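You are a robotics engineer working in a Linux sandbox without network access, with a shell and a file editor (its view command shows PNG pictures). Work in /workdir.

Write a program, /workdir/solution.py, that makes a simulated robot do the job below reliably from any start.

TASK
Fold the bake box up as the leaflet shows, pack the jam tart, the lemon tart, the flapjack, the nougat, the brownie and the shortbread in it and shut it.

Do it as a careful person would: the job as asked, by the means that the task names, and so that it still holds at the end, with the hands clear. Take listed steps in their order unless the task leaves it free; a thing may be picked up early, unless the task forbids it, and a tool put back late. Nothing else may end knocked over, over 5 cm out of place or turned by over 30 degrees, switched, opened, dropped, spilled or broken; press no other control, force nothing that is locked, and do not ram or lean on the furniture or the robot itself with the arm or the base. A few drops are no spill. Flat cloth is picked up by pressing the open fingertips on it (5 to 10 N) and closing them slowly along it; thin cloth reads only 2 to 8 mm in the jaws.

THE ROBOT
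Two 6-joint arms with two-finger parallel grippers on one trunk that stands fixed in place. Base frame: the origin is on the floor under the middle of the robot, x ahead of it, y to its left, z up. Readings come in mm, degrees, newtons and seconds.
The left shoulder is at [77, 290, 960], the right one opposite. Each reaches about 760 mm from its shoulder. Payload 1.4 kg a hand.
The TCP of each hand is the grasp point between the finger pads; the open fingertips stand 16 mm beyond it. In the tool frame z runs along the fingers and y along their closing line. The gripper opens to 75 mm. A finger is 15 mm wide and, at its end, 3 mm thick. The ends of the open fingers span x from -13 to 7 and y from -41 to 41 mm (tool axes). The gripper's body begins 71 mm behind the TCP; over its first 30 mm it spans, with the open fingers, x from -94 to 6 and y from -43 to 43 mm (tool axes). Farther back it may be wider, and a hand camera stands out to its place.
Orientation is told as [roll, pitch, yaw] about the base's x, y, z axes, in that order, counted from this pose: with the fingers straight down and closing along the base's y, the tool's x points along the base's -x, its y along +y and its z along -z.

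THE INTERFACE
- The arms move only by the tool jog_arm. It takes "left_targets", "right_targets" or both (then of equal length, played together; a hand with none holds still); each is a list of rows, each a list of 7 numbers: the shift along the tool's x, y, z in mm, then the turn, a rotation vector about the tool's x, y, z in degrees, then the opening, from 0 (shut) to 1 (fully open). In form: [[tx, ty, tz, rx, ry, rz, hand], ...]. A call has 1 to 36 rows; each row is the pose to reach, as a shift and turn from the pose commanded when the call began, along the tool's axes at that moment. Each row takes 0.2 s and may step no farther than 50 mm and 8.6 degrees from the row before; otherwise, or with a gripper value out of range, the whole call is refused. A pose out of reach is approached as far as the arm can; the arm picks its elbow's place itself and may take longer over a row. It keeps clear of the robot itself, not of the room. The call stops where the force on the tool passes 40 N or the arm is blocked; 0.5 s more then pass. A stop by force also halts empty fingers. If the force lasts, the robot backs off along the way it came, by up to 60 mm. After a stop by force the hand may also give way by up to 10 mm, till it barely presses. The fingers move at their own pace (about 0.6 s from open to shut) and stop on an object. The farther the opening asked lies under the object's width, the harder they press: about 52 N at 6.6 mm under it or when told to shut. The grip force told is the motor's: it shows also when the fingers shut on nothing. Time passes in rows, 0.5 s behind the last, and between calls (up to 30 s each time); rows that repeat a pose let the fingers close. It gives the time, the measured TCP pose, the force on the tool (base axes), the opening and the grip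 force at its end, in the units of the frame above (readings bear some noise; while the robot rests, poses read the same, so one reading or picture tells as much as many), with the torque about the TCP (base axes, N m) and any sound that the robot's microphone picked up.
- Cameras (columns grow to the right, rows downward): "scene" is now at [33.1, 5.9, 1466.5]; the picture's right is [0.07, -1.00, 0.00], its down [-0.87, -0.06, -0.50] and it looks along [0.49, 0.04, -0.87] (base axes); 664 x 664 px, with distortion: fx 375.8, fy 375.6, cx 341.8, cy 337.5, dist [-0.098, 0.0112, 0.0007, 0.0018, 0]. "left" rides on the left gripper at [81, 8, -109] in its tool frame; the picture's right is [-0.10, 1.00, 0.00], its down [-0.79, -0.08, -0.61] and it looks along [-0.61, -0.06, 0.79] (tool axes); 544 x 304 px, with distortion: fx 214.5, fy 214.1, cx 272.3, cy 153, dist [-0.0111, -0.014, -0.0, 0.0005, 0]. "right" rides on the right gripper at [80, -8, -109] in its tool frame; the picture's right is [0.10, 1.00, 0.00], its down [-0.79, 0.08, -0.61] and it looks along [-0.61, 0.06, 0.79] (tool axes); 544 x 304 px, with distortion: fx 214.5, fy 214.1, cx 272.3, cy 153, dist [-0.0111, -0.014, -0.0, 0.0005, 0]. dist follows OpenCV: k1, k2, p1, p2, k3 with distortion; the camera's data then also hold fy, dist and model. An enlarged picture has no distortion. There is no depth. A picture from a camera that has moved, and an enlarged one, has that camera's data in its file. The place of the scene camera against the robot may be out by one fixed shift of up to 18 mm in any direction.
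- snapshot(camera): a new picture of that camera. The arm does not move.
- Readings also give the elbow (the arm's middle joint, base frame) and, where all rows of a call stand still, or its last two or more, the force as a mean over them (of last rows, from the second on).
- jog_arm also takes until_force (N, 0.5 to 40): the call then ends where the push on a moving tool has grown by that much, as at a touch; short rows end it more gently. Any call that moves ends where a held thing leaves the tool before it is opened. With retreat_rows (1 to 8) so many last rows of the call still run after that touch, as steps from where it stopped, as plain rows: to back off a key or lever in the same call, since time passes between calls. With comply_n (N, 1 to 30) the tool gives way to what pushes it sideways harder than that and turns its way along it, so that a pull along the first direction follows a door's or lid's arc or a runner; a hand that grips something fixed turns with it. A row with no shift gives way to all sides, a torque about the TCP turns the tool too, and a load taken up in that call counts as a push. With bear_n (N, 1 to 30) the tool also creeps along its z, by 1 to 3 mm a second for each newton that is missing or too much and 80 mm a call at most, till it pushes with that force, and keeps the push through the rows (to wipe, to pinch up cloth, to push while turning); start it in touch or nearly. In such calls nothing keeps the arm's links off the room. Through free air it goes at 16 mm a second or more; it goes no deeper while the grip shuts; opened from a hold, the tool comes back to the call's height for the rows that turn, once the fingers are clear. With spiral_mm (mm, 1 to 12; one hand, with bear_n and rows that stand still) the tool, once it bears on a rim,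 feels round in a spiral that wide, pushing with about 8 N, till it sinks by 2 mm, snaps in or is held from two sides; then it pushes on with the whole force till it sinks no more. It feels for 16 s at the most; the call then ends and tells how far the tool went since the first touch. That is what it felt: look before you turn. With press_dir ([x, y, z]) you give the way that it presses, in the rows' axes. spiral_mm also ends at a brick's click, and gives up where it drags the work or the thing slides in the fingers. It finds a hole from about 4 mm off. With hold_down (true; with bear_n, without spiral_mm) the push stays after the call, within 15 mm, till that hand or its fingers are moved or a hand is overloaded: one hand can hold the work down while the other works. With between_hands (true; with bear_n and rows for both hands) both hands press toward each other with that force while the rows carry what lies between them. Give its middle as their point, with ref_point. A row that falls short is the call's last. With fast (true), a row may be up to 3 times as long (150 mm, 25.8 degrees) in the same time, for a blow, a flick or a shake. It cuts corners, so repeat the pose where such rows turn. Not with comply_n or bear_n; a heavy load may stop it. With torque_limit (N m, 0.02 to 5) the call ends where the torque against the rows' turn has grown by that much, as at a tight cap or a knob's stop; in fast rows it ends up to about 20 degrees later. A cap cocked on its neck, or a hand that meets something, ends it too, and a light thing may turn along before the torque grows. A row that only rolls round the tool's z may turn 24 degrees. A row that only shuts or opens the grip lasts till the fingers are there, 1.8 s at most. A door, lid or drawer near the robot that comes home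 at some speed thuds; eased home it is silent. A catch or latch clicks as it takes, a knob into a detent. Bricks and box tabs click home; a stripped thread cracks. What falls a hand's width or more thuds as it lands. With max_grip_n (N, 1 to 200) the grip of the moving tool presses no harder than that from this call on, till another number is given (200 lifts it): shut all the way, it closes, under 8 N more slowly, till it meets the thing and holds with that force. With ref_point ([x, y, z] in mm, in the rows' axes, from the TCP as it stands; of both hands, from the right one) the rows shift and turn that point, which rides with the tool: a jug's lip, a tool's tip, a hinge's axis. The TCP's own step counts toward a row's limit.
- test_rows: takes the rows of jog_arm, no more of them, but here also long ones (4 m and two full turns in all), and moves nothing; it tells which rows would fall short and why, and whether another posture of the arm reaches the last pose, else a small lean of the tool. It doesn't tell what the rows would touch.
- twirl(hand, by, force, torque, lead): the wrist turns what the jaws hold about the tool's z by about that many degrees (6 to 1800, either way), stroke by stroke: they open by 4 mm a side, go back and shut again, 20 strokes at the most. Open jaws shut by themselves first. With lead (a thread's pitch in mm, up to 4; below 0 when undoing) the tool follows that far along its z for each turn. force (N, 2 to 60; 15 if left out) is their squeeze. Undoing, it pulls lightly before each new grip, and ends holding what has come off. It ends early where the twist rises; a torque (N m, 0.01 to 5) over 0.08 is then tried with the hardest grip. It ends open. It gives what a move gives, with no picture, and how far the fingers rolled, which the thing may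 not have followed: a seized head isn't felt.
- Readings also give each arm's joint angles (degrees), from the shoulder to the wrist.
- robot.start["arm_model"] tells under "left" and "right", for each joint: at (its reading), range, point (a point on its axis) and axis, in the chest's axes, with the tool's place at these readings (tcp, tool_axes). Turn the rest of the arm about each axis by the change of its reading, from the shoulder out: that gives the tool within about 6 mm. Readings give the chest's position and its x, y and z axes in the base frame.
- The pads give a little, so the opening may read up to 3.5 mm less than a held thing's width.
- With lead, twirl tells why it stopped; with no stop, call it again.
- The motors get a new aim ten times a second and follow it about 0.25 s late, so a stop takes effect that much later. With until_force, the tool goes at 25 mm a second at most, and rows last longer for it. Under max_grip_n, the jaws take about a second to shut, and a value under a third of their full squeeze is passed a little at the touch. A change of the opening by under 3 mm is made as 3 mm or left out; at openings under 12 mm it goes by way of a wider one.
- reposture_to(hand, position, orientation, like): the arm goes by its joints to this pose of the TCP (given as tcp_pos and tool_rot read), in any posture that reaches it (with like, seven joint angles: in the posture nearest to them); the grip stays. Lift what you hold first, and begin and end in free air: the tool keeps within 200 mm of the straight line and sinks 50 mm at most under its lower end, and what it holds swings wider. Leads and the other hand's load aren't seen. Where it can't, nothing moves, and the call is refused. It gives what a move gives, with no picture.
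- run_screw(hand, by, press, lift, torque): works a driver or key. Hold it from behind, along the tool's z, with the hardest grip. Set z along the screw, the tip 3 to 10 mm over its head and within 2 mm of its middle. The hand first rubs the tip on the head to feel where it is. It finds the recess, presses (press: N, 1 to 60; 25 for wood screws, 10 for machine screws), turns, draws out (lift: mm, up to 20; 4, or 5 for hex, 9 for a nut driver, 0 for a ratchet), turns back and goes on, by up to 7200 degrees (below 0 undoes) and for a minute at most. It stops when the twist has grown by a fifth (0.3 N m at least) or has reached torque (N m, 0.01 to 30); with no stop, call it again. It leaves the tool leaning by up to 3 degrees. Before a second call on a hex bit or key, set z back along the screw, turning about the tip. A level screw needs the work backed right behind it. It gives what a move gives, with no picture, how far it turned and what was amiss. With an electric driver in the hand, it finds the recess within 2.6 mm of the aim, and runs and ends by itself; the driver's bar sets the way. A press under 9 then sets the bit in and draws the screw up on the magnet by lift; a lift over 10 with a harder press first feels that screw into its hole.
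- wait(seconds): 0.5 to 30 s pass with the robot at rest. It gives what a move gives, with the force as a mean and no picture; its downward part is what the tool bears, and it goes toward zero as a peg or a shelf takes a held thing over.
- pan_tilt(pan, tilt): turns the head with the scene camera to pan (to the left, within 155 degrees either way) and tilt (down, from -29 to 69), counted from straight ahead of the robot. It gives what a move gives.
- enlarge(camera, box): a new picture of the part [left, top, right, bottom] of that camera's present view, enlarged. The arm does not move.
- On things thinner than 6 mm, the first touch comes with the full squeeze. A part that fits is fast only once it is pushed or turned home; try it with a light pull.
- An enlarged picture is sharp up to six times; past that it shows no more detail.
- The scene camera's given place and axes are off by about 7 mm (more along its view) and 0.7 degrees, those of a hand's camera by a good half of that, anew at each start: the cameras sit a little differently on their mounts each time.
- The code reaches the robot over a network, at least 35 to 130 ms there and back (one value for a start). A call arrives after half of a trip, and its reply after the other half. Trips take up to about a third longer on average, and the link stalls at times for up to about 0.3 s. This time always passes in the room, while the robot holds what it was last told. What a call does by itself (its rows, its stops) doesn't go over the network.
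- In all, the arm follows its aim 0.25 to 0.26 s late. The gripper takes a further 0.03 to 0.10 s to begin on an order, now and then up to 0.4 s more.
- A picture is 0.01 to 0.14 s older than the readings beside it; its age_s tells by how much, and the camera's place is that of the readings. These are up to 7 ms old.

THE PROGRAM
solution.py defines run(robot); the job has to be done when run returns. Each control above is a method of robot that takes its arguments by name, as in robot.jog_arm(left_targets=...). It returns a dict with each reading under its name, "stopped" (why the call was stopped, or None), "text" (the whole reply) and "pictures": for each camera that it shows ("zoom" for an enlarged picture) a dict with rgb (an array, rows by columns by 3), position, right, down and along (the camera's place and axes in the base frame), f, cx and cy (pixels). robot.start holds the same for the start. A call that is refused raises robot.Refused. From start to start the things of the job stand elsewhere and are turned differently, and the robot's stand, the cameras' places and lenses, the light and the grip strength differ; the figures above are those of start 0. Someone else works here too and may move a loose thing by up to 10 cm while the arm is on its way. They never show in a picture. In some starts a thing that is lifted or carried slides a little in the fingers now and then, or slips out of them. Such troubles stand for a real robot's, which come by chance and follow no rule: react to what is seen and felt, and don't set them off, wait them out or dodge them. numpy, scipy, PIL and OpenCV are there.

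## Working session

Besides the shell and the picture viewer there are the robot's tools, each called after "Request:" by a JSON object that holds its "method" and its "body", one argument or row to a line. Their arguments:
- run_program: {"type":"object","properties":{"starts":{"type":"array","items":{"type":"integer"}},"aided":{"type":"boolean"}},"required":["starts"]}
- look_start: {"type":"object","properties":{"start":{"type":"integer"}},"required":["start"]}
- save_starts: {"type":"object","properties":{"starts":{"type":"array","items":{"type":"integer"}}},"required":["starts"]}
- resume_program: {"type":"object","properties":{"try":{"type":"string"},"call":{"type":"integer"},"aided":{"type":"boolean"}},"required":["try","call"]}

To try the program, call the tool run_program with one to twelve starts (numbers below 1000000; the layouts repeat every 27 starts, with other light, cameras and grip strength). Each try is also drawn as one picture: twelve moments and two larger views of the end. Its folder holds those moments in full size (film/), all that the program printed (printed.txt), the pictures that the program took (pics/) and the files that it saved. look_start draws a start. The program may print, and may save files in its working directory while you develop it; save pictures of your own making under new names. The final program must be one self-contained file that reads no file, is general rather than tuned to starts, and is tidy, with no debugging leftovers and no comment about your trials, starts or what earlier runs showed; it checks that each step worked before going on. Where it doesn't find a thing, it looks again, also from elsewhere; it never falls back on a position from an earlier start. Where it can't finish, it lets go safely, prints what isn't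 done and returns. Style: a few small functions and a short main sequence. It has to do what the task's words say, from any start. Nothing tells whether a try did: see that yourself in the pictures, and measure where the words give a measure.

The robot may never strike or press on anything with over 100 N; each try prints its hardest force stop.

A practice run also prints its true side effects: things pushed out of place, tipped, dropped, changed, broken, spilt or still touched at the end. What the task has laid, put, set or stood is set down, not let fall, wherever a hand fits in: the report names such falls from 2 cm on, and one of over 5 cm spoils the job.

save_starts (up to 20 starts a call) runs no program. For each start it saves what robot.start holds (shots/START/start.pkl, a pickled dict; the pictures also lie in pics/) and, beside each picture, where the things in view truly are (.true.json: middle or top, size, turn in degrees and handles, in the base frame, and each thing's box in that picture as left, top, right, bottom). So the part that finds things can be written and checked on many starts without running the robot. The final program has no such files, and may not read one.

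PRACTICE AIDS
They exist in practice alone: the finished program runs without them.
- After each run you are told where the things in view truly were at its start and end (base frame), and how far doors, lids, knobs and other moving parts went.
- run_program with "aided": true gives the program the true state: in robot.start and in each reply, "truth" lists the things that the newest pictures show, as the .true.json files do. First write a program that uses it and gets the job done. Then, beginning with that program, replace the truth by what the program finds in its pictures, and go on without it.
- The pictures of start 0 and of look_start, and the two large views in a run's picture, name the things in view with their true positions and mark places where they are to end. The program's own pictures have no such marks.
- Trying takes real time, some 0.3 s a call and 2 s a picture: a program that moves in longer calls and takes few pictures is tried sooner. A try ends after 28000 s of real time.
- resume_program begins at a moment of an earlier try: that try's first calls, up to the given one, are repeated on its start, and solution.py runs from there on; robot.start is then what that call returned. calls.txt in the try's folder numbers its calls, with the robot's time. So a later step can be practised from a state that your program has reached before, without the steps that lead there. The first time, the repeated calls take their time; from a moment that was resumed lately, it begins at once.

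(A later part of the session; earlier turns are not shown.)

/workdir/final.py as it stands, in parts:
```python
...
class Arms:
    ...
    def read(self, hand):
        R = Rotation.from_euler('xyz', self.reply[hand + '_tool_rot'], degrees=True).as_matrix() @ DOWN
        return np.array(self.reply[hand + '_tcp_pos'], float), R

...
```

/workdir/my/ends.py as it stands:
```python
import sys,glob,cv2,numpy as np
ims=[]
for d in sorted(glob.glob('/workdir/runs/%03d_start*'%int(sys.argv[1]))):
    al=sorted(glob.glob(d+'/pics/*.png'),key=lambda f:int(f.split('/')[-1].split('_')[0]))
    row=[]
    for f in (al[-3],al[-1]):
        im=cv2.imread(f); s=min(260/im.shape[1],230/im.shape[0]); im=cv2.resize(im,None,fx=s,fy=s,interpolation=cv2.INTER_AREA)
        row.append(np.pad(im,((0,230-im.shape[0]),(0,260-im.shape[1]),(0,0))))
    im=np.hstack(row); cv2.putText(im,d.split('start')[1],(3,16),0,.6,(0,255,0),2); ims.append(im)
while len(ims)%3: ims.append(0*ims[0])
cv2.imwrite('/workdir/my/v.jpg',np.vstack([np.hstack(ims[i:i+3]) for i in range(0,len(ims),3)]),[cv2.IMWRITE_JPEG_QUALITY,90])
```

Request:
{"method": "run_program", "body": {
  "starts": [345,183,214,160,210,208],
  "aided": true
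}}

```text
start 345: the program ran to its end; ended at 1018 s after 455 calls; force stops 2, the hardest at 40 N; side effects: none; picture: runs/097_start345/film.png
truly, at the start (base frame, mm): bake box middle [297.0, 150.0, 741.0], turned -28.0 degrees; jam tart middle [323.0, -101.0, 752.0], turned 177.0 degrees; bake box inside top [298.0, 152.0, 743.0], turned -28.0 degrees; lemon tart middle [248.0, -91.0, 752.0], turned 165.0 degrees; flapjack middle [313.0, -176.0, 753.0], turned 176.0 degrees; nougat middle [238.0, -166.0, 754.0], turned 169.0 degrees; brownie middle [303.0, -250.0, 754.0], turned -180.0 degrees; shortbread middle [228.0, -240.0, 752.0], turned 167.0 degrees; bake box right front ear middle [350.0, 5.0, 741.0], turned to -0.0 degrees (shut 90.0, open 0.0); bake box front wall middle [249.0, 62.0, 741.0], turned to -0.0 degrees (shut 90.0, open 0.0); bake box right side middle [398.0, 96.0, 741.0], turned to 0.0 degrees (shut 90.0, open 0.0); bake box wall top middle [237.0, 38.0, 741.0], turned to -0.0 degrees (shut 90.0, open 0.0); bake box inner wall middle [224.0, 15.0, 741.0], turned to 0.0 degrees (shut 90.0, open 0.0); baking tray middle [275.0, -171.0, 744.0], turned 172.0 degrees; bake box right back ear middle [445.0, 183.0, 741.0], turned to 0.0 degrees (shut 90.0, open 0.0); bake box back wall middle [344.0, 238.0, 741.0], turned to -0.0 degrees (shut 90.0, open 0.0)
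truly, at the end (base frame, mm): bake box middle [348.0, 128.0, 742.0], turned -6.0 degrees; jam tart middle [323.0, -101.0, 752.0], turned 177.0 degrees; bake box inside top [349.0, 130.0, 743.0], turned -6.0 degrees; lemon tart middle [248.0, -91.0, 752.0], turned 165.0 degrees; flapjack middle [313.0, -176.0, 753.0], turned 176.0 degrees; nougat middle [238.0, -166.0, 754.0], turned 169.0 degrees; brownie middle [303.0, -250.0, 754.0], turned -180.0 degrees; shortbread middle [228.0, -240.0, 752.0], turned 167.0 degrees; bake box lid flap middle [379.0, 413.0, 742.0], turned to 0.1 degrees (shut 90.0, open 0.0); bake box left lid wing middle [265.0, 337.0, 742.0], turned to 0.5 degrees (shut 90.0, open 0.0); bake box lid middle [369.0, 323.0, 741.0], turned to 0.0 degrees (shut 90.0, open 0.0); bake box left back ear middle [292.0, 209.0, 764.0], turned to 89.2 degrees (shut 90.0, open 0.0); baking tray middle [275.0, -171.0, 744.0], turned 172.0 degrees; bake box back wall middle [359.0, 228.0, 742.0], turned to -0.0 degrees (shut 90.0, open 0.0); bake box right lid wing middle [474.0, 314.0, 742.0], turned to 0.5 degrees (shut 90.0, open 0.0); bake box right back ear middle [421.0, 198.0, 765.0], turned to 82.1 degrees (shut 90.0, open 0.0)
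truly, parts that move: bake box right front ear turns from 90 (shut) to 0 (open) degrees: -0 at the start, -74.7 to 152.9 on the way, 89.6 at the end; bake box front wall turns from 90 (shut) to 0 (open) degrees: -0 at the start, -0.1 to 90.6 on the way, 89.5 at the end; bake box right side turns from 90 (shut) to 0 (open) degrees: 0 at the start, 0 to 159.8 on the way, 90.1 at the end; bake box wall top turns from 90 (shut) to 0 (open) degrees: -0 at the start, -0 to 95.2 on the way, 78.1 at the end; bake box inner wall turns from 90 (shut) to 0 (open) degrees: 0 at the start, -6.5 to 110.8 on the way, 100.8 at the end; bake box right back ear turns from 90 (shut) to 0 (open) degrees: 0 at the start, -71.6 to 139.9 on the way, 82.1 at the end; bake box back wall turns from 90 (shut) to 0 (open) degrees: -0 at the start, -0.6 to 4.7 on the way, -0 at the end; bake box left lid wing turns from 90 (shut) to 0 (open) degrees: 0 at the start, 0 to 0.5 on the way, 0.5 at the end
link 26
Not done from this step on: lock front (the right arm was stopped: stopped in row 2 (left hand): the force on the tool passed its limit at 40 N (the readings are from after the stop); the commanded pose is now the measured one)

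start 183: the program ran to its end; ended at 1037 s after 433 calls; force stops 0; side effects: none; picture: runs/097_start183/film.png
truly, at the start (base frame, mm): bake box middle [297.0, 150.0, 741.0], turned -28.0 degrees; jam tart middle [323.0, -101.0, 752.0], turned 177.0 degrees; bake box inside top [298.0, 152.0, 743.0], turned -28.0 degrees; lemon tart middle [248.0, -91.0, 752.0], turned 165.0 degrees; flapjack middle [313.0, -176.0, 753.0], turned 176.0 degrees; nougat middle [238.0, -166.0, 754.0], turned 169.0 degrees; brownie middle [303.0, -250.0, 754.0], turned -180.0 degrees; shortbread middle [228.0, -240.0, 752.0], turned 167.0 degrees; bake box front wall middle [249.0, 62.0, 741.0], turned to -0.0 degrees (shut 90.0, open 0.0); bake box wall top middle [237.0, 38.0, 741.0], turned to -0.0 degrees (shut 90.0, open 0.0); bake box inner wall middle [224.0, 15.0, 741.0], turned to 0.0 degrees (shut 90.0, open 0.0); baking tray middle [275.0, -171.0, 744.0], turned 172.0 degrees; bake box right front ear middle [350.0, 6.0, 741.0], turned to -0.0 degrees (shut 90.0, open 0.0); bake box left front ear middle [147.0, 115.0, 741.0], turned to -0.0 degrees (shut 90.0, open 0.0); bake box right side middle [398.0, 96.0, 741.0], turned to 0.0 degrees (shut 90.0, open 0.0); bake box left side middle [195.0, 205.0, 741.0], turned to -0.0 degrees (shut 90.0, open 0.0)
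truly, at the end (base frame, mm): bake box middle [343.0, 121.0, 743.0], turned -7.0 degrees; jam tart middle [323.0, -101.0, 752.0], turned 177.0 degrees; bake box inside top [343.0, 123.0, 744.0], turned -7.0 degrees; lemon tart middle [248.0, -91.0, 752.0], turned 165.0 degrees; flapjack middle [313.0, -176.0, 753.0], turned 176.0 degrees; nougat middle [238.0, -166.0, 754.0], turned 169.0 degrees; brownie middle [303.0, -250.0, 754.0], turned -180.0 degrees; shortbread middle [228.0, -240.0, 752.0], turned 167.0 degrees; bake box lid flap middle [377.0, 405.0, 742.0], turned to 0.1 degrees (shut 90.0, open 0.0); bake box left lid wing middle [262.0, 330.0, 742.0], turned to 0.4 degrees (shut 90.0, open 0.0); bake box lid middle [366.0, 315.0, 741.0], turned to 2.6 degrees (shut 90.0, open 0.0); bake box left back ear middle [287.0, 202.0, 767.0], turned to 87.5 degrees (shut 90.0, open 0.0); baking tray middle [275.0, -171.0, 744.0], turned 172.0 degrees; bake box back wall middle [355.0, 221.0, 743.0], turned to -3.4 degrees (shut 90.0, open 0.0); bake box right lid wing middle [471.0, 306.0, 742.0], turned to 0.2 degrees (shut 90.0, open 0.0); bake box right back ear middle [416.0, 186.0, 767.0], turned to 88.9 degrees (shut 90.0, open 0.0)
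truly, parts that move: bake box front wall turns from 90 (shut) to 0 (open) degrees: -0 at the start, -0.1 to 90.6 on the way, 89.4 at the end; bake box wall top turns from 90 (shut) to 0 (open) degrees: -0 at the start, -0.1 to 95.9 on the way, 82 at the end; bake box inner wall turns from 90 (shut) to 0 (open) degrees: 0 at the start, -4.9 to 107.1 on the way, 97 at the end; bake box right front ear turns from 90 (shut) to 0 (open) degrees: -0 at the start, -53.3 to 148 on the way, 89.6 at the end; bake box left front ear turns from 90 (shut) to 0 (open) degrees: -0 at the start, -33.3 to 150.7 on the way, 90 at the end; bake box right side turns from 90 (shut) to 0 (open) degrees: 0 at the start, 0 to 155.9 on the way, 90 at the end; bake box left side turns from 90 (shut) to 0 (open) degrees: -0 at the start, -0 to 147.9 on the way, 87.8 at the end; bake box left lid wing turns from 90 (shut) to 0 (open) degrees: 0 at the start, 0 to 0.5 on the way, 0.4 at the end
link 34

start 214: the program ran to its end; ended at 1204 s after 513 calls; force stops 0; side effects: none; picture: runs/097_start214/film.png
truly, at the start (base frame, mm): bake box middle [348.0, 329.0, 741.0], turned -21.0 degrees; jam tart middle [321.0, -128.0, 752.0], turned 33.0 degrees; bake box inside top [348.0, 331.0, 743.0], turned -21.0 degrees; lemon tart middle [388.0, -93.0, 752.0], turned 21.0 degrees; flapjack middle [286.0, -61.0, 753.0], turned 32.0 degrees; nougat middle [353.0, -26.0, 754.0], turned 25.0 degrees; brownie middle [251.0, 5.0, 754.0], turned 36.0 degrees; shortbread middle [318.0, 40.0, 752.0], turned 23.0 degrees; baking tray middle [319.0, -44.0, 744.0], turned 28.0 degrees; bake box front wall middle [311.0, 236.0, 741.0], turned to -0.0 degrees (shut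 90.0, open 0.0); bake box wall top middle [302.0, 211.0, 741.0], turned to -0.0 degrees (shut 90.0, open 0.0); bake box inner wall middle [292.0, 186.0, 741.0], turned to 0.0 degrees (shut 90.0, open 0.0); bake box left front ear middle [203.0, 275.0, 741.0], turned to -0.0 degrees (shut 90.0, open 0.0); bake box left side middle [241.0, 371.0, 741.0], turned to 0.0 degrees (shut 90.0, open 0.0); bake box right front ear middle [418.0, 192.0, 741.0], turned to -0.0 degrees (shut 90.0, open 0.0); bake box right side middle [455.0, 287.0, 741.0], turned to 0.0 degrees (shut 90.0, open 0.0)
truly, at the end (base frame, mm): bake box middle [513.0, 73.0, 742.0], turned 16.0 degrees; jam tart middle [321.0, -128.0, 752.0], turned 33.0 degrees; bake box inside top [513.0, 74.0, 743.0], turned 16.0 degrees; lemon tart middle [388.0, -93.0, 752.0], turned 21.0 degrees; flapjack middle [286.0, -61.0, 753.0], turned 32.0 degrees; nougat middle [353.0, -26.0, 754.0], turned 25.0 degrees; brownie middle [251.0, 5.0, 754.0], turned 36.0 degrees; shortbread middle [318.0, 40.0, 752.0], turned 23.0 degrees; bake box lid flap middle [436.0, 348.0, 742.0], turned to 0.0 degrees (shut 90.0, open 0.0); bake box left lid wing middle [359.0, 235.0, 742.0], turned to 0.4 degrees (shut 90.0, open 0.0); bake box lid middle [461.0, 261.0, 741.0], turned to 0.0 degrees (shut 90.0, open 0.0); bake box right lid wing middle [561.0, 292.0, 742.0], turned to 0.2 degrees (shut 90.0, open 0.0)
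truly, parts that move: bake box front wall turns from 90 (shut) to 0 (open) degrees: -0 at the start, -0.1 to 90.7 on the way, 89.5 at the end; bake box wall top turns from 90 (shut) to 0 (open) degrees: -0 at the start, -0.7 to 98.2 on the way, 80.9 at the end; bake box inner wall turns from 90 (shut) to 0 (open) degrees: 0 at the start, -2 to 108.5 on the way, 98.1 at the end; bake box left front ear turns from 90 (shut) to 0 (open) degrees: -0 at the start, -27.3 to 150.7 on the way, 89.6 at the end; bake box left side turns from 90 (shut) to 0 (open) degrees: 0 at the start, 0 to 145.9 on the way, 88.9 at the end; bake box right front ear turns from 90 (shut) to 0 (open) degrees: -0 at the start, -29.4 to 144.6 on the way, 89.6 at the end; bake box right side turns from 90 (shut) to 0 (open) degrees: 0 at the start, 0 to 148.9 on the way, 89.8 at the end; bake box left back ear turns from 90 (shut) to 0 (open) degrees: 0 at the start, -27.3 to 151.4 on the way, 88.8 at the end
link 40

start 160: the program ran to its end; ended at 1121 s after 463 calls; force stops 0; side effects: none; picture: runs/097_start160/film.png
truly, at the start (base frame, mm): bake box middle [348.0, 329.0, 741.0], turned -21.0 degrees; jam tart middle [321.0, -128.0, 752.0], turned 33.0 degrees; bake box inside top [348.0, 331.0, 743.0], turned -21.0 degrees; lemon tart middle [388.0, -93.0, 752.0], turned 21.0 degrees; flapjack middle [286.0, -61.0, 753.0], turned 32.0 degrees; nougat middle [353.0, -26.0, 754.0], turned 25.0 degrees; brownie middle [251.0, 5.0, 754.0], turned 36.0 degrees; shortbread middle [318.0, 40.0, 752.0], turned 23.0 degrees; bake box front wall middle [311.0, 236.0, 741.0], turned to -0.0 degrees (shut 90.0, open 0.0); bake box wall top middle [302.0,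 211.0, 741.0], turned to -0.0 degrees (shut 90.0, open 0.0); bake box inner wall middle [292.0, 186.0, 741.0], turned to 0.0 degrees (shut 90.0, open 0.0); bake box left front ear middle [203.0, 276.0, 741.0], turned to -0.0 degrees (shut 90.0, open 0.0); baking tray middle [320.0, -44.0, 744.0], turned 28.0 degrees; bake box right front ear middle [418.0, 192.0, 741.0], turned to -0.0 degrees (shut 90.0, open 0.0); bake box left side middle [240.0, 371.0, 741.0], turned to 0.0 degrees (shut 90.0, open 0.0); bake box right side middle [455.0, 287.0, 741.0], turned to 0.0 degrees (shut 90.0, open 0.0)
truly, at the end (base frame, mm): bake box middle [449.0, 251.0, 742.0], turned -149.0 degrees; jam tart middle [321.0, -128.0, 752.0], turned 33.0 degrees; bake box inside top [449.0, 249.0, 743.0], turned -149.0 degrees; lemon tart middle [388.0, -93.0, 752.0], turned 21.0 degrees; flapjack middle [286.0, -61.0, 753.0], turned 32.0 degrees; nougat middle [353.0, -26.0, 754.0], turned 25.0 degrees; brownie middle [251.0, 5.0, 754.0], turned 36.0 degrees; shortbread middle [318.0, 40.0, 752.0], turned 23.0 degrees; bake box wall top middle [410.0, 313.0, 789.0], turned to 81.1 degrees (shut 90.0, open 0.0); bake box front wall middle [408.0, 316.0, 765.0], turned to 89.5 degrees (shut 90.0, open 0.0); bake box right front ear middle [357.0, 281.0, 766.0], turned to 89.6 degrees (shut 90.0, open 0.0); bake box inner wall middle [412.0, 310.0, 766.0], turned to 97.9 degrees (shut 90.0, open 0.0); bake box left front ear middle [464.0, 346.0, 766.0], turned to 89.9 degrees (shut 90.0, open 0.0); bake box right side middle [370.0, 203.0, 765.0], turned to 88.9 degrees (shut 90.0, open 0.0); bake box left side middle [527.0, 299.0, 765.0], turned to 88.6 degrees (shut 90.0, open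 0.0); bake box right back ear middle [431.0, 154.0, 765.0], turned to 89.1 degrees (shut 90.0, open 0.0)
truly, parts that move: bake box front wall turns from 90 (shut) to 0 (open) degrees: -0 at the start, -0 to 90.6 on the way, 89.5 at the end; bake box wall top turns from 90 (shut) to 0 (open) degrees: -0 at the start, -0 to 97.9 on the way, 81.1 at the end; bake box inner wall turns from 90 (shut) to 0 (open) degrees: 0 at the start, -0.6 to 106.7 on the way, 97.9 at the end; bake box left front ear turns from 90 (shut) to 0 (open) degrees: -0 at the start, -25.7 to 153.8 on the way, 89.9 at the end; bake box right front ear turns from 90 (shut) to 0 (open) degrees: -0 at the start, -26.8 to 151.8 on the way, 89.6 at the end; bake box left side turns from 90 (shut) to 0 (open) degrees: 0 at the start, 0 to 147.3 on the way, 88.6 at the end; bake box right side turns from 90 (shut) to 0 (open) degrees: 0 at the start, 0 to 147.9 on the way, 88.9 at the end; bake box left back ear turns from 90 (shut) to 0 (open) degrees: 0 at the start, -26.1 to 150.5 on the way, 88.7 at the end
link 34

start 210: the program ran to its end; ended at 910 s after 394 calls; force stops 0; side effects: none; picture: runs/097_start210/film.png
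truly, at the start (base frame, mm): bake box middle [297.0, 150.0, 741.0], turned -28.0 degrees; jam tart middle [323.0, -101.0, 752.0], turned 177.0 degrees; bake box inside top [298.0, 152.0, 743.0], turned -28.0 degrees; lemon tart middle [248.0, -91.0, 752.0], turned 165.0 degrees; flapjack middle [313.0, -176.0, 753.0], turned 176.0 degrees; nougat middle [238.0, -166.0, 754.0], turned 169.0 degrees; brownie middle [303.0, -250.0, 754.0], turned -180.0 degrees; shortbread middle [228.0, -240.0, 752.0], turned 167.0 degrees; bake box front wall middle [249.0, 62.0, 741.0], turned to -0.0 degrees (shut 90.0, open 0.0); bake box wall top middle [237.0, 38.0, 741.0], turned to -0.0 degrees (shut 90.0, open 0.0); bake box inner wall middle [224.0, 15.0, 741.0], turned to 0.0 degrees (shut 90.0, open 0.0); bake box right front ear middle [350.0, 6.0, 741.0], turned to -0.0 degrees (shut 90.0, open 0.0); bake box right side middle [398.0, 96.0, 741.0], turned to 0.0 degrees (shut 90.0, open 0.0); bake box left front ear middle [147.0, 115.0, 741.0], turned to -0.0 degrees (shut 90.0, open 0.0); bake box left side middle [195.0, 205.0, 741.0], turned to -0.0 degrees (shut 90.0, open 0.0); baking tray middle [275.0, -171.0, 744.0], turned 172.0 degrees
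truly, at the end (base frame, mm): bake box middle [355.0, 122.0, 743.0], turned -6.0 degrees; jam tart middle [323.0, -101.0, 752.0], turned 177.0 degrees; bake box inside top [355.0, 124.0, 744.0], turned -6.0 degrees; lemon tart middle [248.0, -91.0, 752.0], turned 165.0 degrees; flapjack middle [313.0, -176.0, 753.0], turned 176.0 degrees; nougat middle [238.0, -166.0, 754.0], turned 169.0 degrees; brownie middle [303.0, -250.0, 754.0], turned -180.0 degrees; shortbread middle [228.0, -240.0, 752.0], turned 167.0 degrees; bake box left lid wing middle [272.0, 330.0, 742.0], turned to 0.2 degrees (shut 90.0, open 0.0); bake box lid flap middle [385.0, 406.0, 742.0], turned to 0.0 degrees (shut 90.0, open 0.0); bake box lid middle [376.0, 316.0, 741.0], turned to 3.4 degrees (shut 90.0, open 0.0); bake box left back ear middle [299.0, 202.0, 767.0], turned to 88.7 degrees (shut 90.0, open 0.0); baking tray middle [275.0, -171.0, 744.0], turned 172.0 degrees; bake box back wall middle [366.0, 222.0, 743.0], turned to -4.5 degrees (shut 90.0, open 0.0); bake box right lid wing middle [480.0, 308.0, 742.0], turned to 0.2 degrees (shut 90.0, open 0.0); bake box right back ear middle [427.0, 186.0, 768.0], turned to 93.4 degrees (shut 90.0, open 0.0)
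truly, parts that move: bake box front wall turns from 90 (shut) to 0 (open) degrees: -0 at the start, -0.1 to 90.6 on the way, 89.4 at the end; bake box wall top turns from 90 (shut) to 0 (open) degrees: -0 at the start, -0 to 97.8 on the way, 84.3 at the end; bake box inner wall turns from 90 (shut) to 0 (open) degrees: 0 at the start, -5.1 to 103.6 on the way, 94.8 at the end; bake box right front ear turns from 90 (shut) to 0 (open) degrees: -0 at the start, -70.1 to 149.6 on the way, 89.6 at the end; bake box right side turns from 90 (shut) to 0 (open) degrees: 0 at the start, 0 to 160.2 on the way, 90.2 at the end; bake box left front ear turns from 90 (shut) to 0 (open) degrees: -0 at the start, -78.8 to 152.2 on the way, 90 at the end; bake box left side turns from 90 (shut) to 0 (open) degrees: -0 at the start, -0 to 162.1 on the way, 91.9 at the end; bake box left lid wing turns from 90 (shut) to 0 (open) degrees: 0 at the start, 0 to 0.2 on the way, 0.2 at the end
link 34

start 208: the program ran to its end; ended at 1517 s after 631 calls; force stops 0; side effects: none; picture: runs/097_start208/film.png
truly, at the start (base frame, mm): bake box middle [422.0, 251.0, 741.0], turned -122.0 degrees; jam tart middle [398.0, -165.0, 752.0], turned 29.0 degrees; bake box inside top [424.0, 250.0, 743.0], turned -122.0 degrees; lemon tart middle [468.0, -134.0, 752.0], turned 17.0 degrees; flapjack middle [368.0, -96.0, 753.0], turned 28.0 degrees; nougat middle [437.0, -66.0, 754.0], turned 21.0 degrees; brownie middle [337.0, -28.0, 754.0], turned 32.0 degrees; shortbread middle [407.0, 3.0, 752.0], turned 19.0 degrees; bake box right side middle [362.0, 153.0, 741.0], turned to 0.0 degrees (shut 90.0, open 0.0); bake box right front ear middle [275.0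, 208.0, 741.0], turned to -0.0 degrees (shut 90.0, open 0.0); baking tray middle [402.0, -81.0, 744.0], turned 24.0 degrees; bake box front wall middle [337.0, 304.0, 741.0], turned to -0.0 degrees (shut 90.0, open 0.0); bake box wall top middle [315.0, 318.0, 741.0], turned to -0.0 degrees (shut 90.0, open 0.0); bake box right back ear middle [446.0, 101.0, 741.0], turned to 0.0 degrees (shut 90.0, open 0.0); bake box inner wall middle [292.0, 332.0, 741.0], turned to 0.0 degrees (shut 90.0, open 0.0); bake box back wall middle [508.0, 198.0, 741.0], turned to -0.0 degrees (shut 90.0, open 0.0)
truly, at the end (base frame, mm): bake box middle [368.0, 186.0, 742.0], turned 5.0 degrees; jam tart middle [398.0, -165.0, 752.0], turned 29.0 degrees; bake box inside top [368.0, 188.0, 743.0], turned 5.0 degrees; lemon tart middle [468.0, -134.0, 752.0], turned 17.0 degrees; flapjack middle [368.0, -96.0, 753.0], turned 28.0 degrees; nougat middle [437.0, -66.0, 754.0], turned 21.0 degrees; brownie middle [311.0, -19.0, 754.0], turned 29.0 degrees; shortbread middle [407.0, 3.0, 752.0], turned 19.0 degrees; bake box lid flap middle [345.0, 471.0, 742.0], turned to 0.0 degrees (shut 90.0, open 0.0); bake box left lid wing middle [248.0, 375.0, 742.0], turned to 0.3 degrees (shut 90.0, open 0.0); bake box lid middle [353.0, 381.0, 741.0], turned to 0.0 degrees (shut 90.0, open 0.0); bake box left back ear middle [297.0, 257.0, 765.0], turned to 83.0 degrees (shut 90.0, open 0.0); bake box right lid wing middle [457.0, 392.0, 742.0], turned to 0.1 degrees (shut 90.0, open 0.0); bake box back wall middle [360.0, 286.0, 742.0], turned to -0.0 degrees (shut 90.0, open 0.0); bake box right back ear middle [427.0, 265.0, 765.0], turned to 87.7 degrees (shut 90.0, open 0.0); bake box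 left side middle [277.0, 179.0, 765.0], turned to 89.8 degrees (shut 90.0, open 0.0)
truly, parts that move: bake box right side turns from 90 (shut) to 0 (open) degrees: 0 at the start, 0 to 145.7 on the way, 89.4 at the end; bake box right front ear turns from 90 (shut) to 0 (open) degrees: -0 at the start, -26.8 to 137.8 on the way, 90 at the end; bake box front wall turns from 90 (shut) to 0 (open) degrees: -0 at the start, -0.1 to 90.6 on the way, 89.5 at the end; bake box wall top turns from 90 (shut) to 0 (open) degrees: -0 at the start, -0 to 96.8 on the way, 80.9 at the end; bake box right back ear turns from 90 (shut) to 0 (open) degrees: 0 at the start, -26.8 to 150.4 on the way, 87.7 at the end; bake box inner wall turns from 90 (shut) to 0 (open) degrees: 0 at the start, -0.4 to 106.8 on the way, 98.1 at the end; bake box back wall turns from 90 (shut) to 0 (open) degrees: -0 at the start, -0.8 to 1.4 on the way, -0 at the end; bake box left front ear turns from 90 (shut) to 0 (open) degrees: -0 at the start, -38 to 133.2 on the way, 89.6 at the end
link 34
```

```bash
cd /workdir && cp final.py solution.py && cmp solution.py my/solution_096.py && echo same && wc -l solution.py && python3 -c "import ast;ast.parse(open('solution.py').read())" && python3 my/ends.py 96 && ls -la my/v.jpg
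```

```text
same
1774 solution.py
-rw-r--r-- 1 agent agent 267454 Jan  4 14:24 my/v.jpg
```

View /workdir/my/v.jpg

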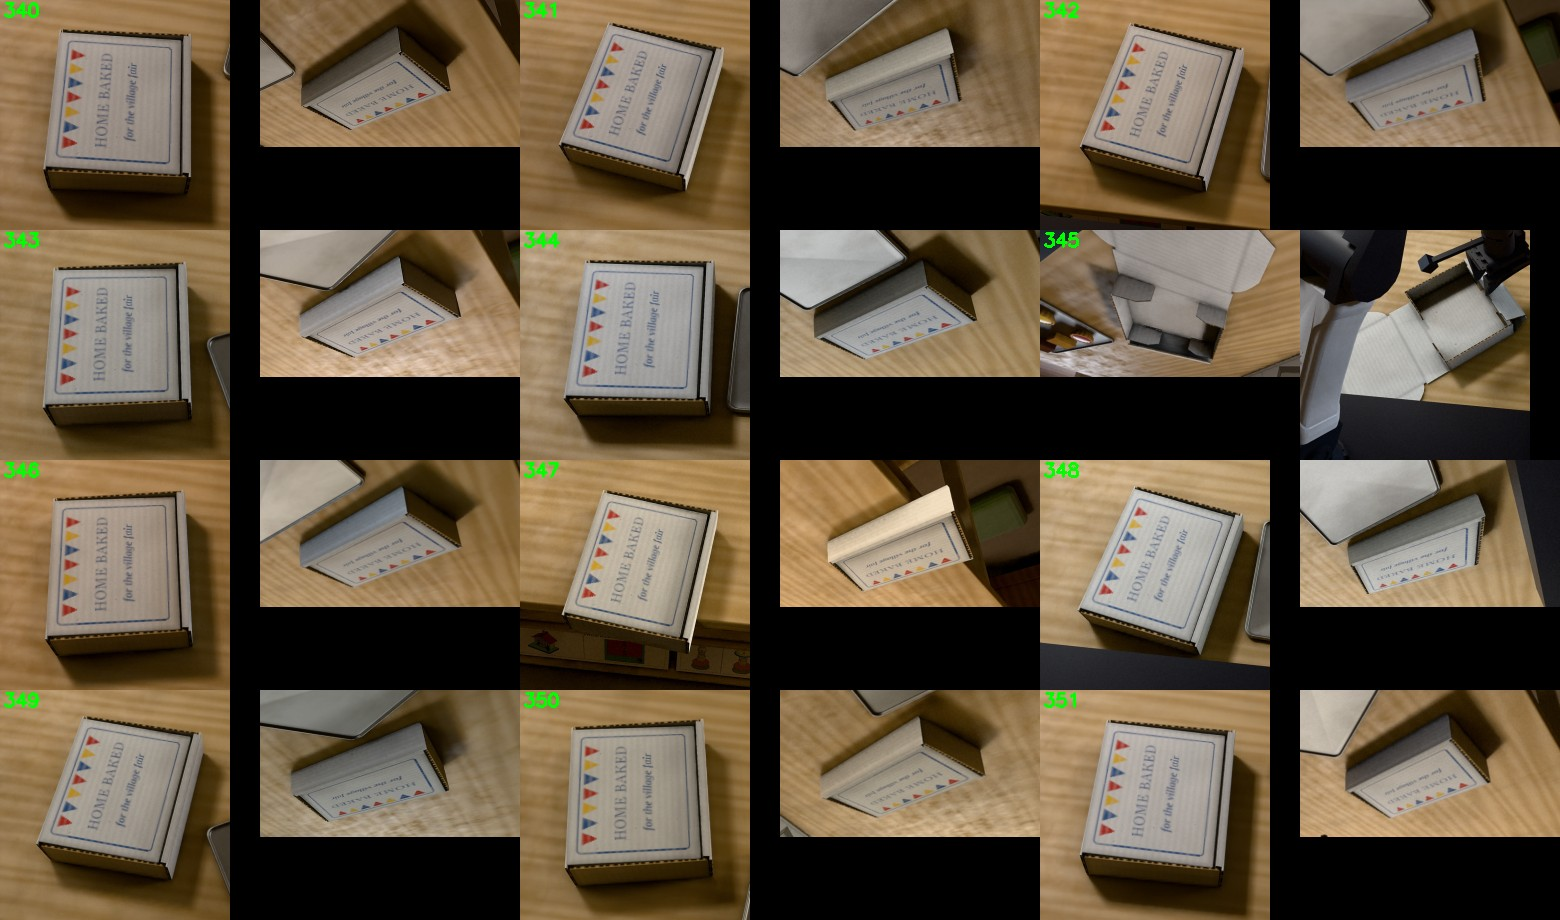

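```bash
cd /workdir && grep -n -i -E "truth|open\(|imwrite|pickle|start [0-9]|trial|debug|TODO|aided|\.save" solution.py | head -20; echo ---; sed -n 1,60p solution.py; echo ...; tail -70 solution.py
```

```text
---
import contextlib
import copy
import itertools
import math
import re
from typing import NamedTuple

import cv2
import numpy as np
from scipy.ndimage import gaussian_filter, map_coordinates
from scipy.optimize import least_squares
from scipy.spatial import ConvexHull
from scipy.spatial.distance import cdist
from scipy.spatial.transform import Rotation

# Lengths are in mm, angles in degrees, forces in newtons.
HANDS = ('left', 'right')
SHOULDER = {'left': np.array([60, 300, 960.0]), 'right': np.array([60, -300, 960.0])}
LIMITS = np.array([[-140, -88, 24, -88, -88, -118], [140, 118, 175, 88, 88, 118]])
STIFFNESS = np.array([80, 80, 80, 10, 10, 10]) * 1000.0
LEVERS = np.array([400, 400, 350, 220, 170, 60])
FRICTION = np.array([0.17, 0.45, 0.4, 0.3, 0.27, 0.25])
DOWN = np.diag([-1.0, 1.0, -1.0])
X, Y, UP = np.eye(3)
TIP = np.array([-2, 0, 15.5])
TABLE, CARD = 740.0, 2.8


class Trouble(Exception):
    """A step cannot go on."""


def other(hand):
    return HANDS[hand == 'left']


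def unit(v):
    return v / np.linalg.norm(v, axis=-1, keepdims=True)


def turn(axis, angle):
    """The rotation matrices about an axis, for one angle or an array of them."""
    x, y, z = axis
    K = np.array([[0, -z, y], [z, 0, -x], [-y, x, 0]]) / np.sqrt(x * x + y * y + z * z)
    a = np.radians(angle)[..., None, None]
    return np.eye(3) + np.sin(a) * K + (1 - np.cos(a)) * (K @ K)


def spun(vector):
    return Rotation.from_rotvec(vector, degrees=True).as_matrix()


def spin_of(R):
    return Rotation.from_matrix(R).as_rotvec(degrees=True)


def polar(a, b, angle):
    return a * np.cos(np.radians(angle)) + b * np.sin(np.radians(angle))


...
        self.failed = []
        for again in range(TRIES):
            try:
                if again:
                    self.let_go()
                    if self.box:
                        self.survey()
                return step(self, *details)
            except (Trouble, self.robot.Refused) as trouble:
                reason = trouble
                self.failed += self.styles * bool(again)
        raise Trouble(reason)


def get_ready(job):
    """Finds the blank, calibrates the arms and cameras on it, and maps the table."""
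    job.arms.park(*HANDS)
    for pan, tilt in ((6, 62), (22, 56), (-10, 66)):
        job.robot.pan_tilt(pan=pan, tilt=tilt)
        seen, blank = match([job.cameras.whole('scene')], Box((430, 150, 0)), (20, 20, 5, 0, 0, 15, 0.7, 0.7, 0), (), 264, 180)
        if agreement(seen, blank) > 0.7:
            break
    else:
        raise Trouble('the blank is not to be seen')
    blank, errors = calibration(list(sightings(job.cameras, blank)), blank)
    for hand, (zero, mount) in errors.items():
        job.arms.zero[hand], job.cameras.mounts[hand] = zero, mount
        job.arms.move(hand, [PARKED[hand]])
    job.cameras.align(blank)
    job.box, job.table = blank, TableMap(job.cameras.parked['scene'], blank)
    job.find_food()


def easiest_first(job, work, names):
    names = list(names)
    while names:
        yield names.pop(np.argmax([plan_here(work(job.box, name), job.box, job.table)[0] for name in names]))


def steps(job):
    """The job's steps, in the leaflet's order."""
    yield get_ready,
    for side in easiest_first(job, flap_work, SIDES):
        yield fold_flap, side, 85
    for ear in easiest_first(job, ear_work, EARS):
        yield fold_ear, ear
    yield fold_flap, 'wall top', 38
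    yield raise_front,
    for side in SIDES:
        yield square_side, side
    yield lock_front,
    for wing in easiest_first(job, flap_work, WINGS):
        yield fold_flap, wing, 86
    yield fold_flap, 'lid flap', 45
    yield raise_back,
    for pastry in FOOD:
        yield pack, pastry
    yield shut,


def run(robot):
    job = Job(robot)
    for step, *details in steps(job):
        try:
            job.do(step, *details)
        except Trouble as trouble:
            print('Not done from this step on:', step.__name__.replace('_', ' '), *details[:1], f'({trouble})')
            with contextlib.suppress(Trouble, robot.Refused):
                job.let_go()
            return
```

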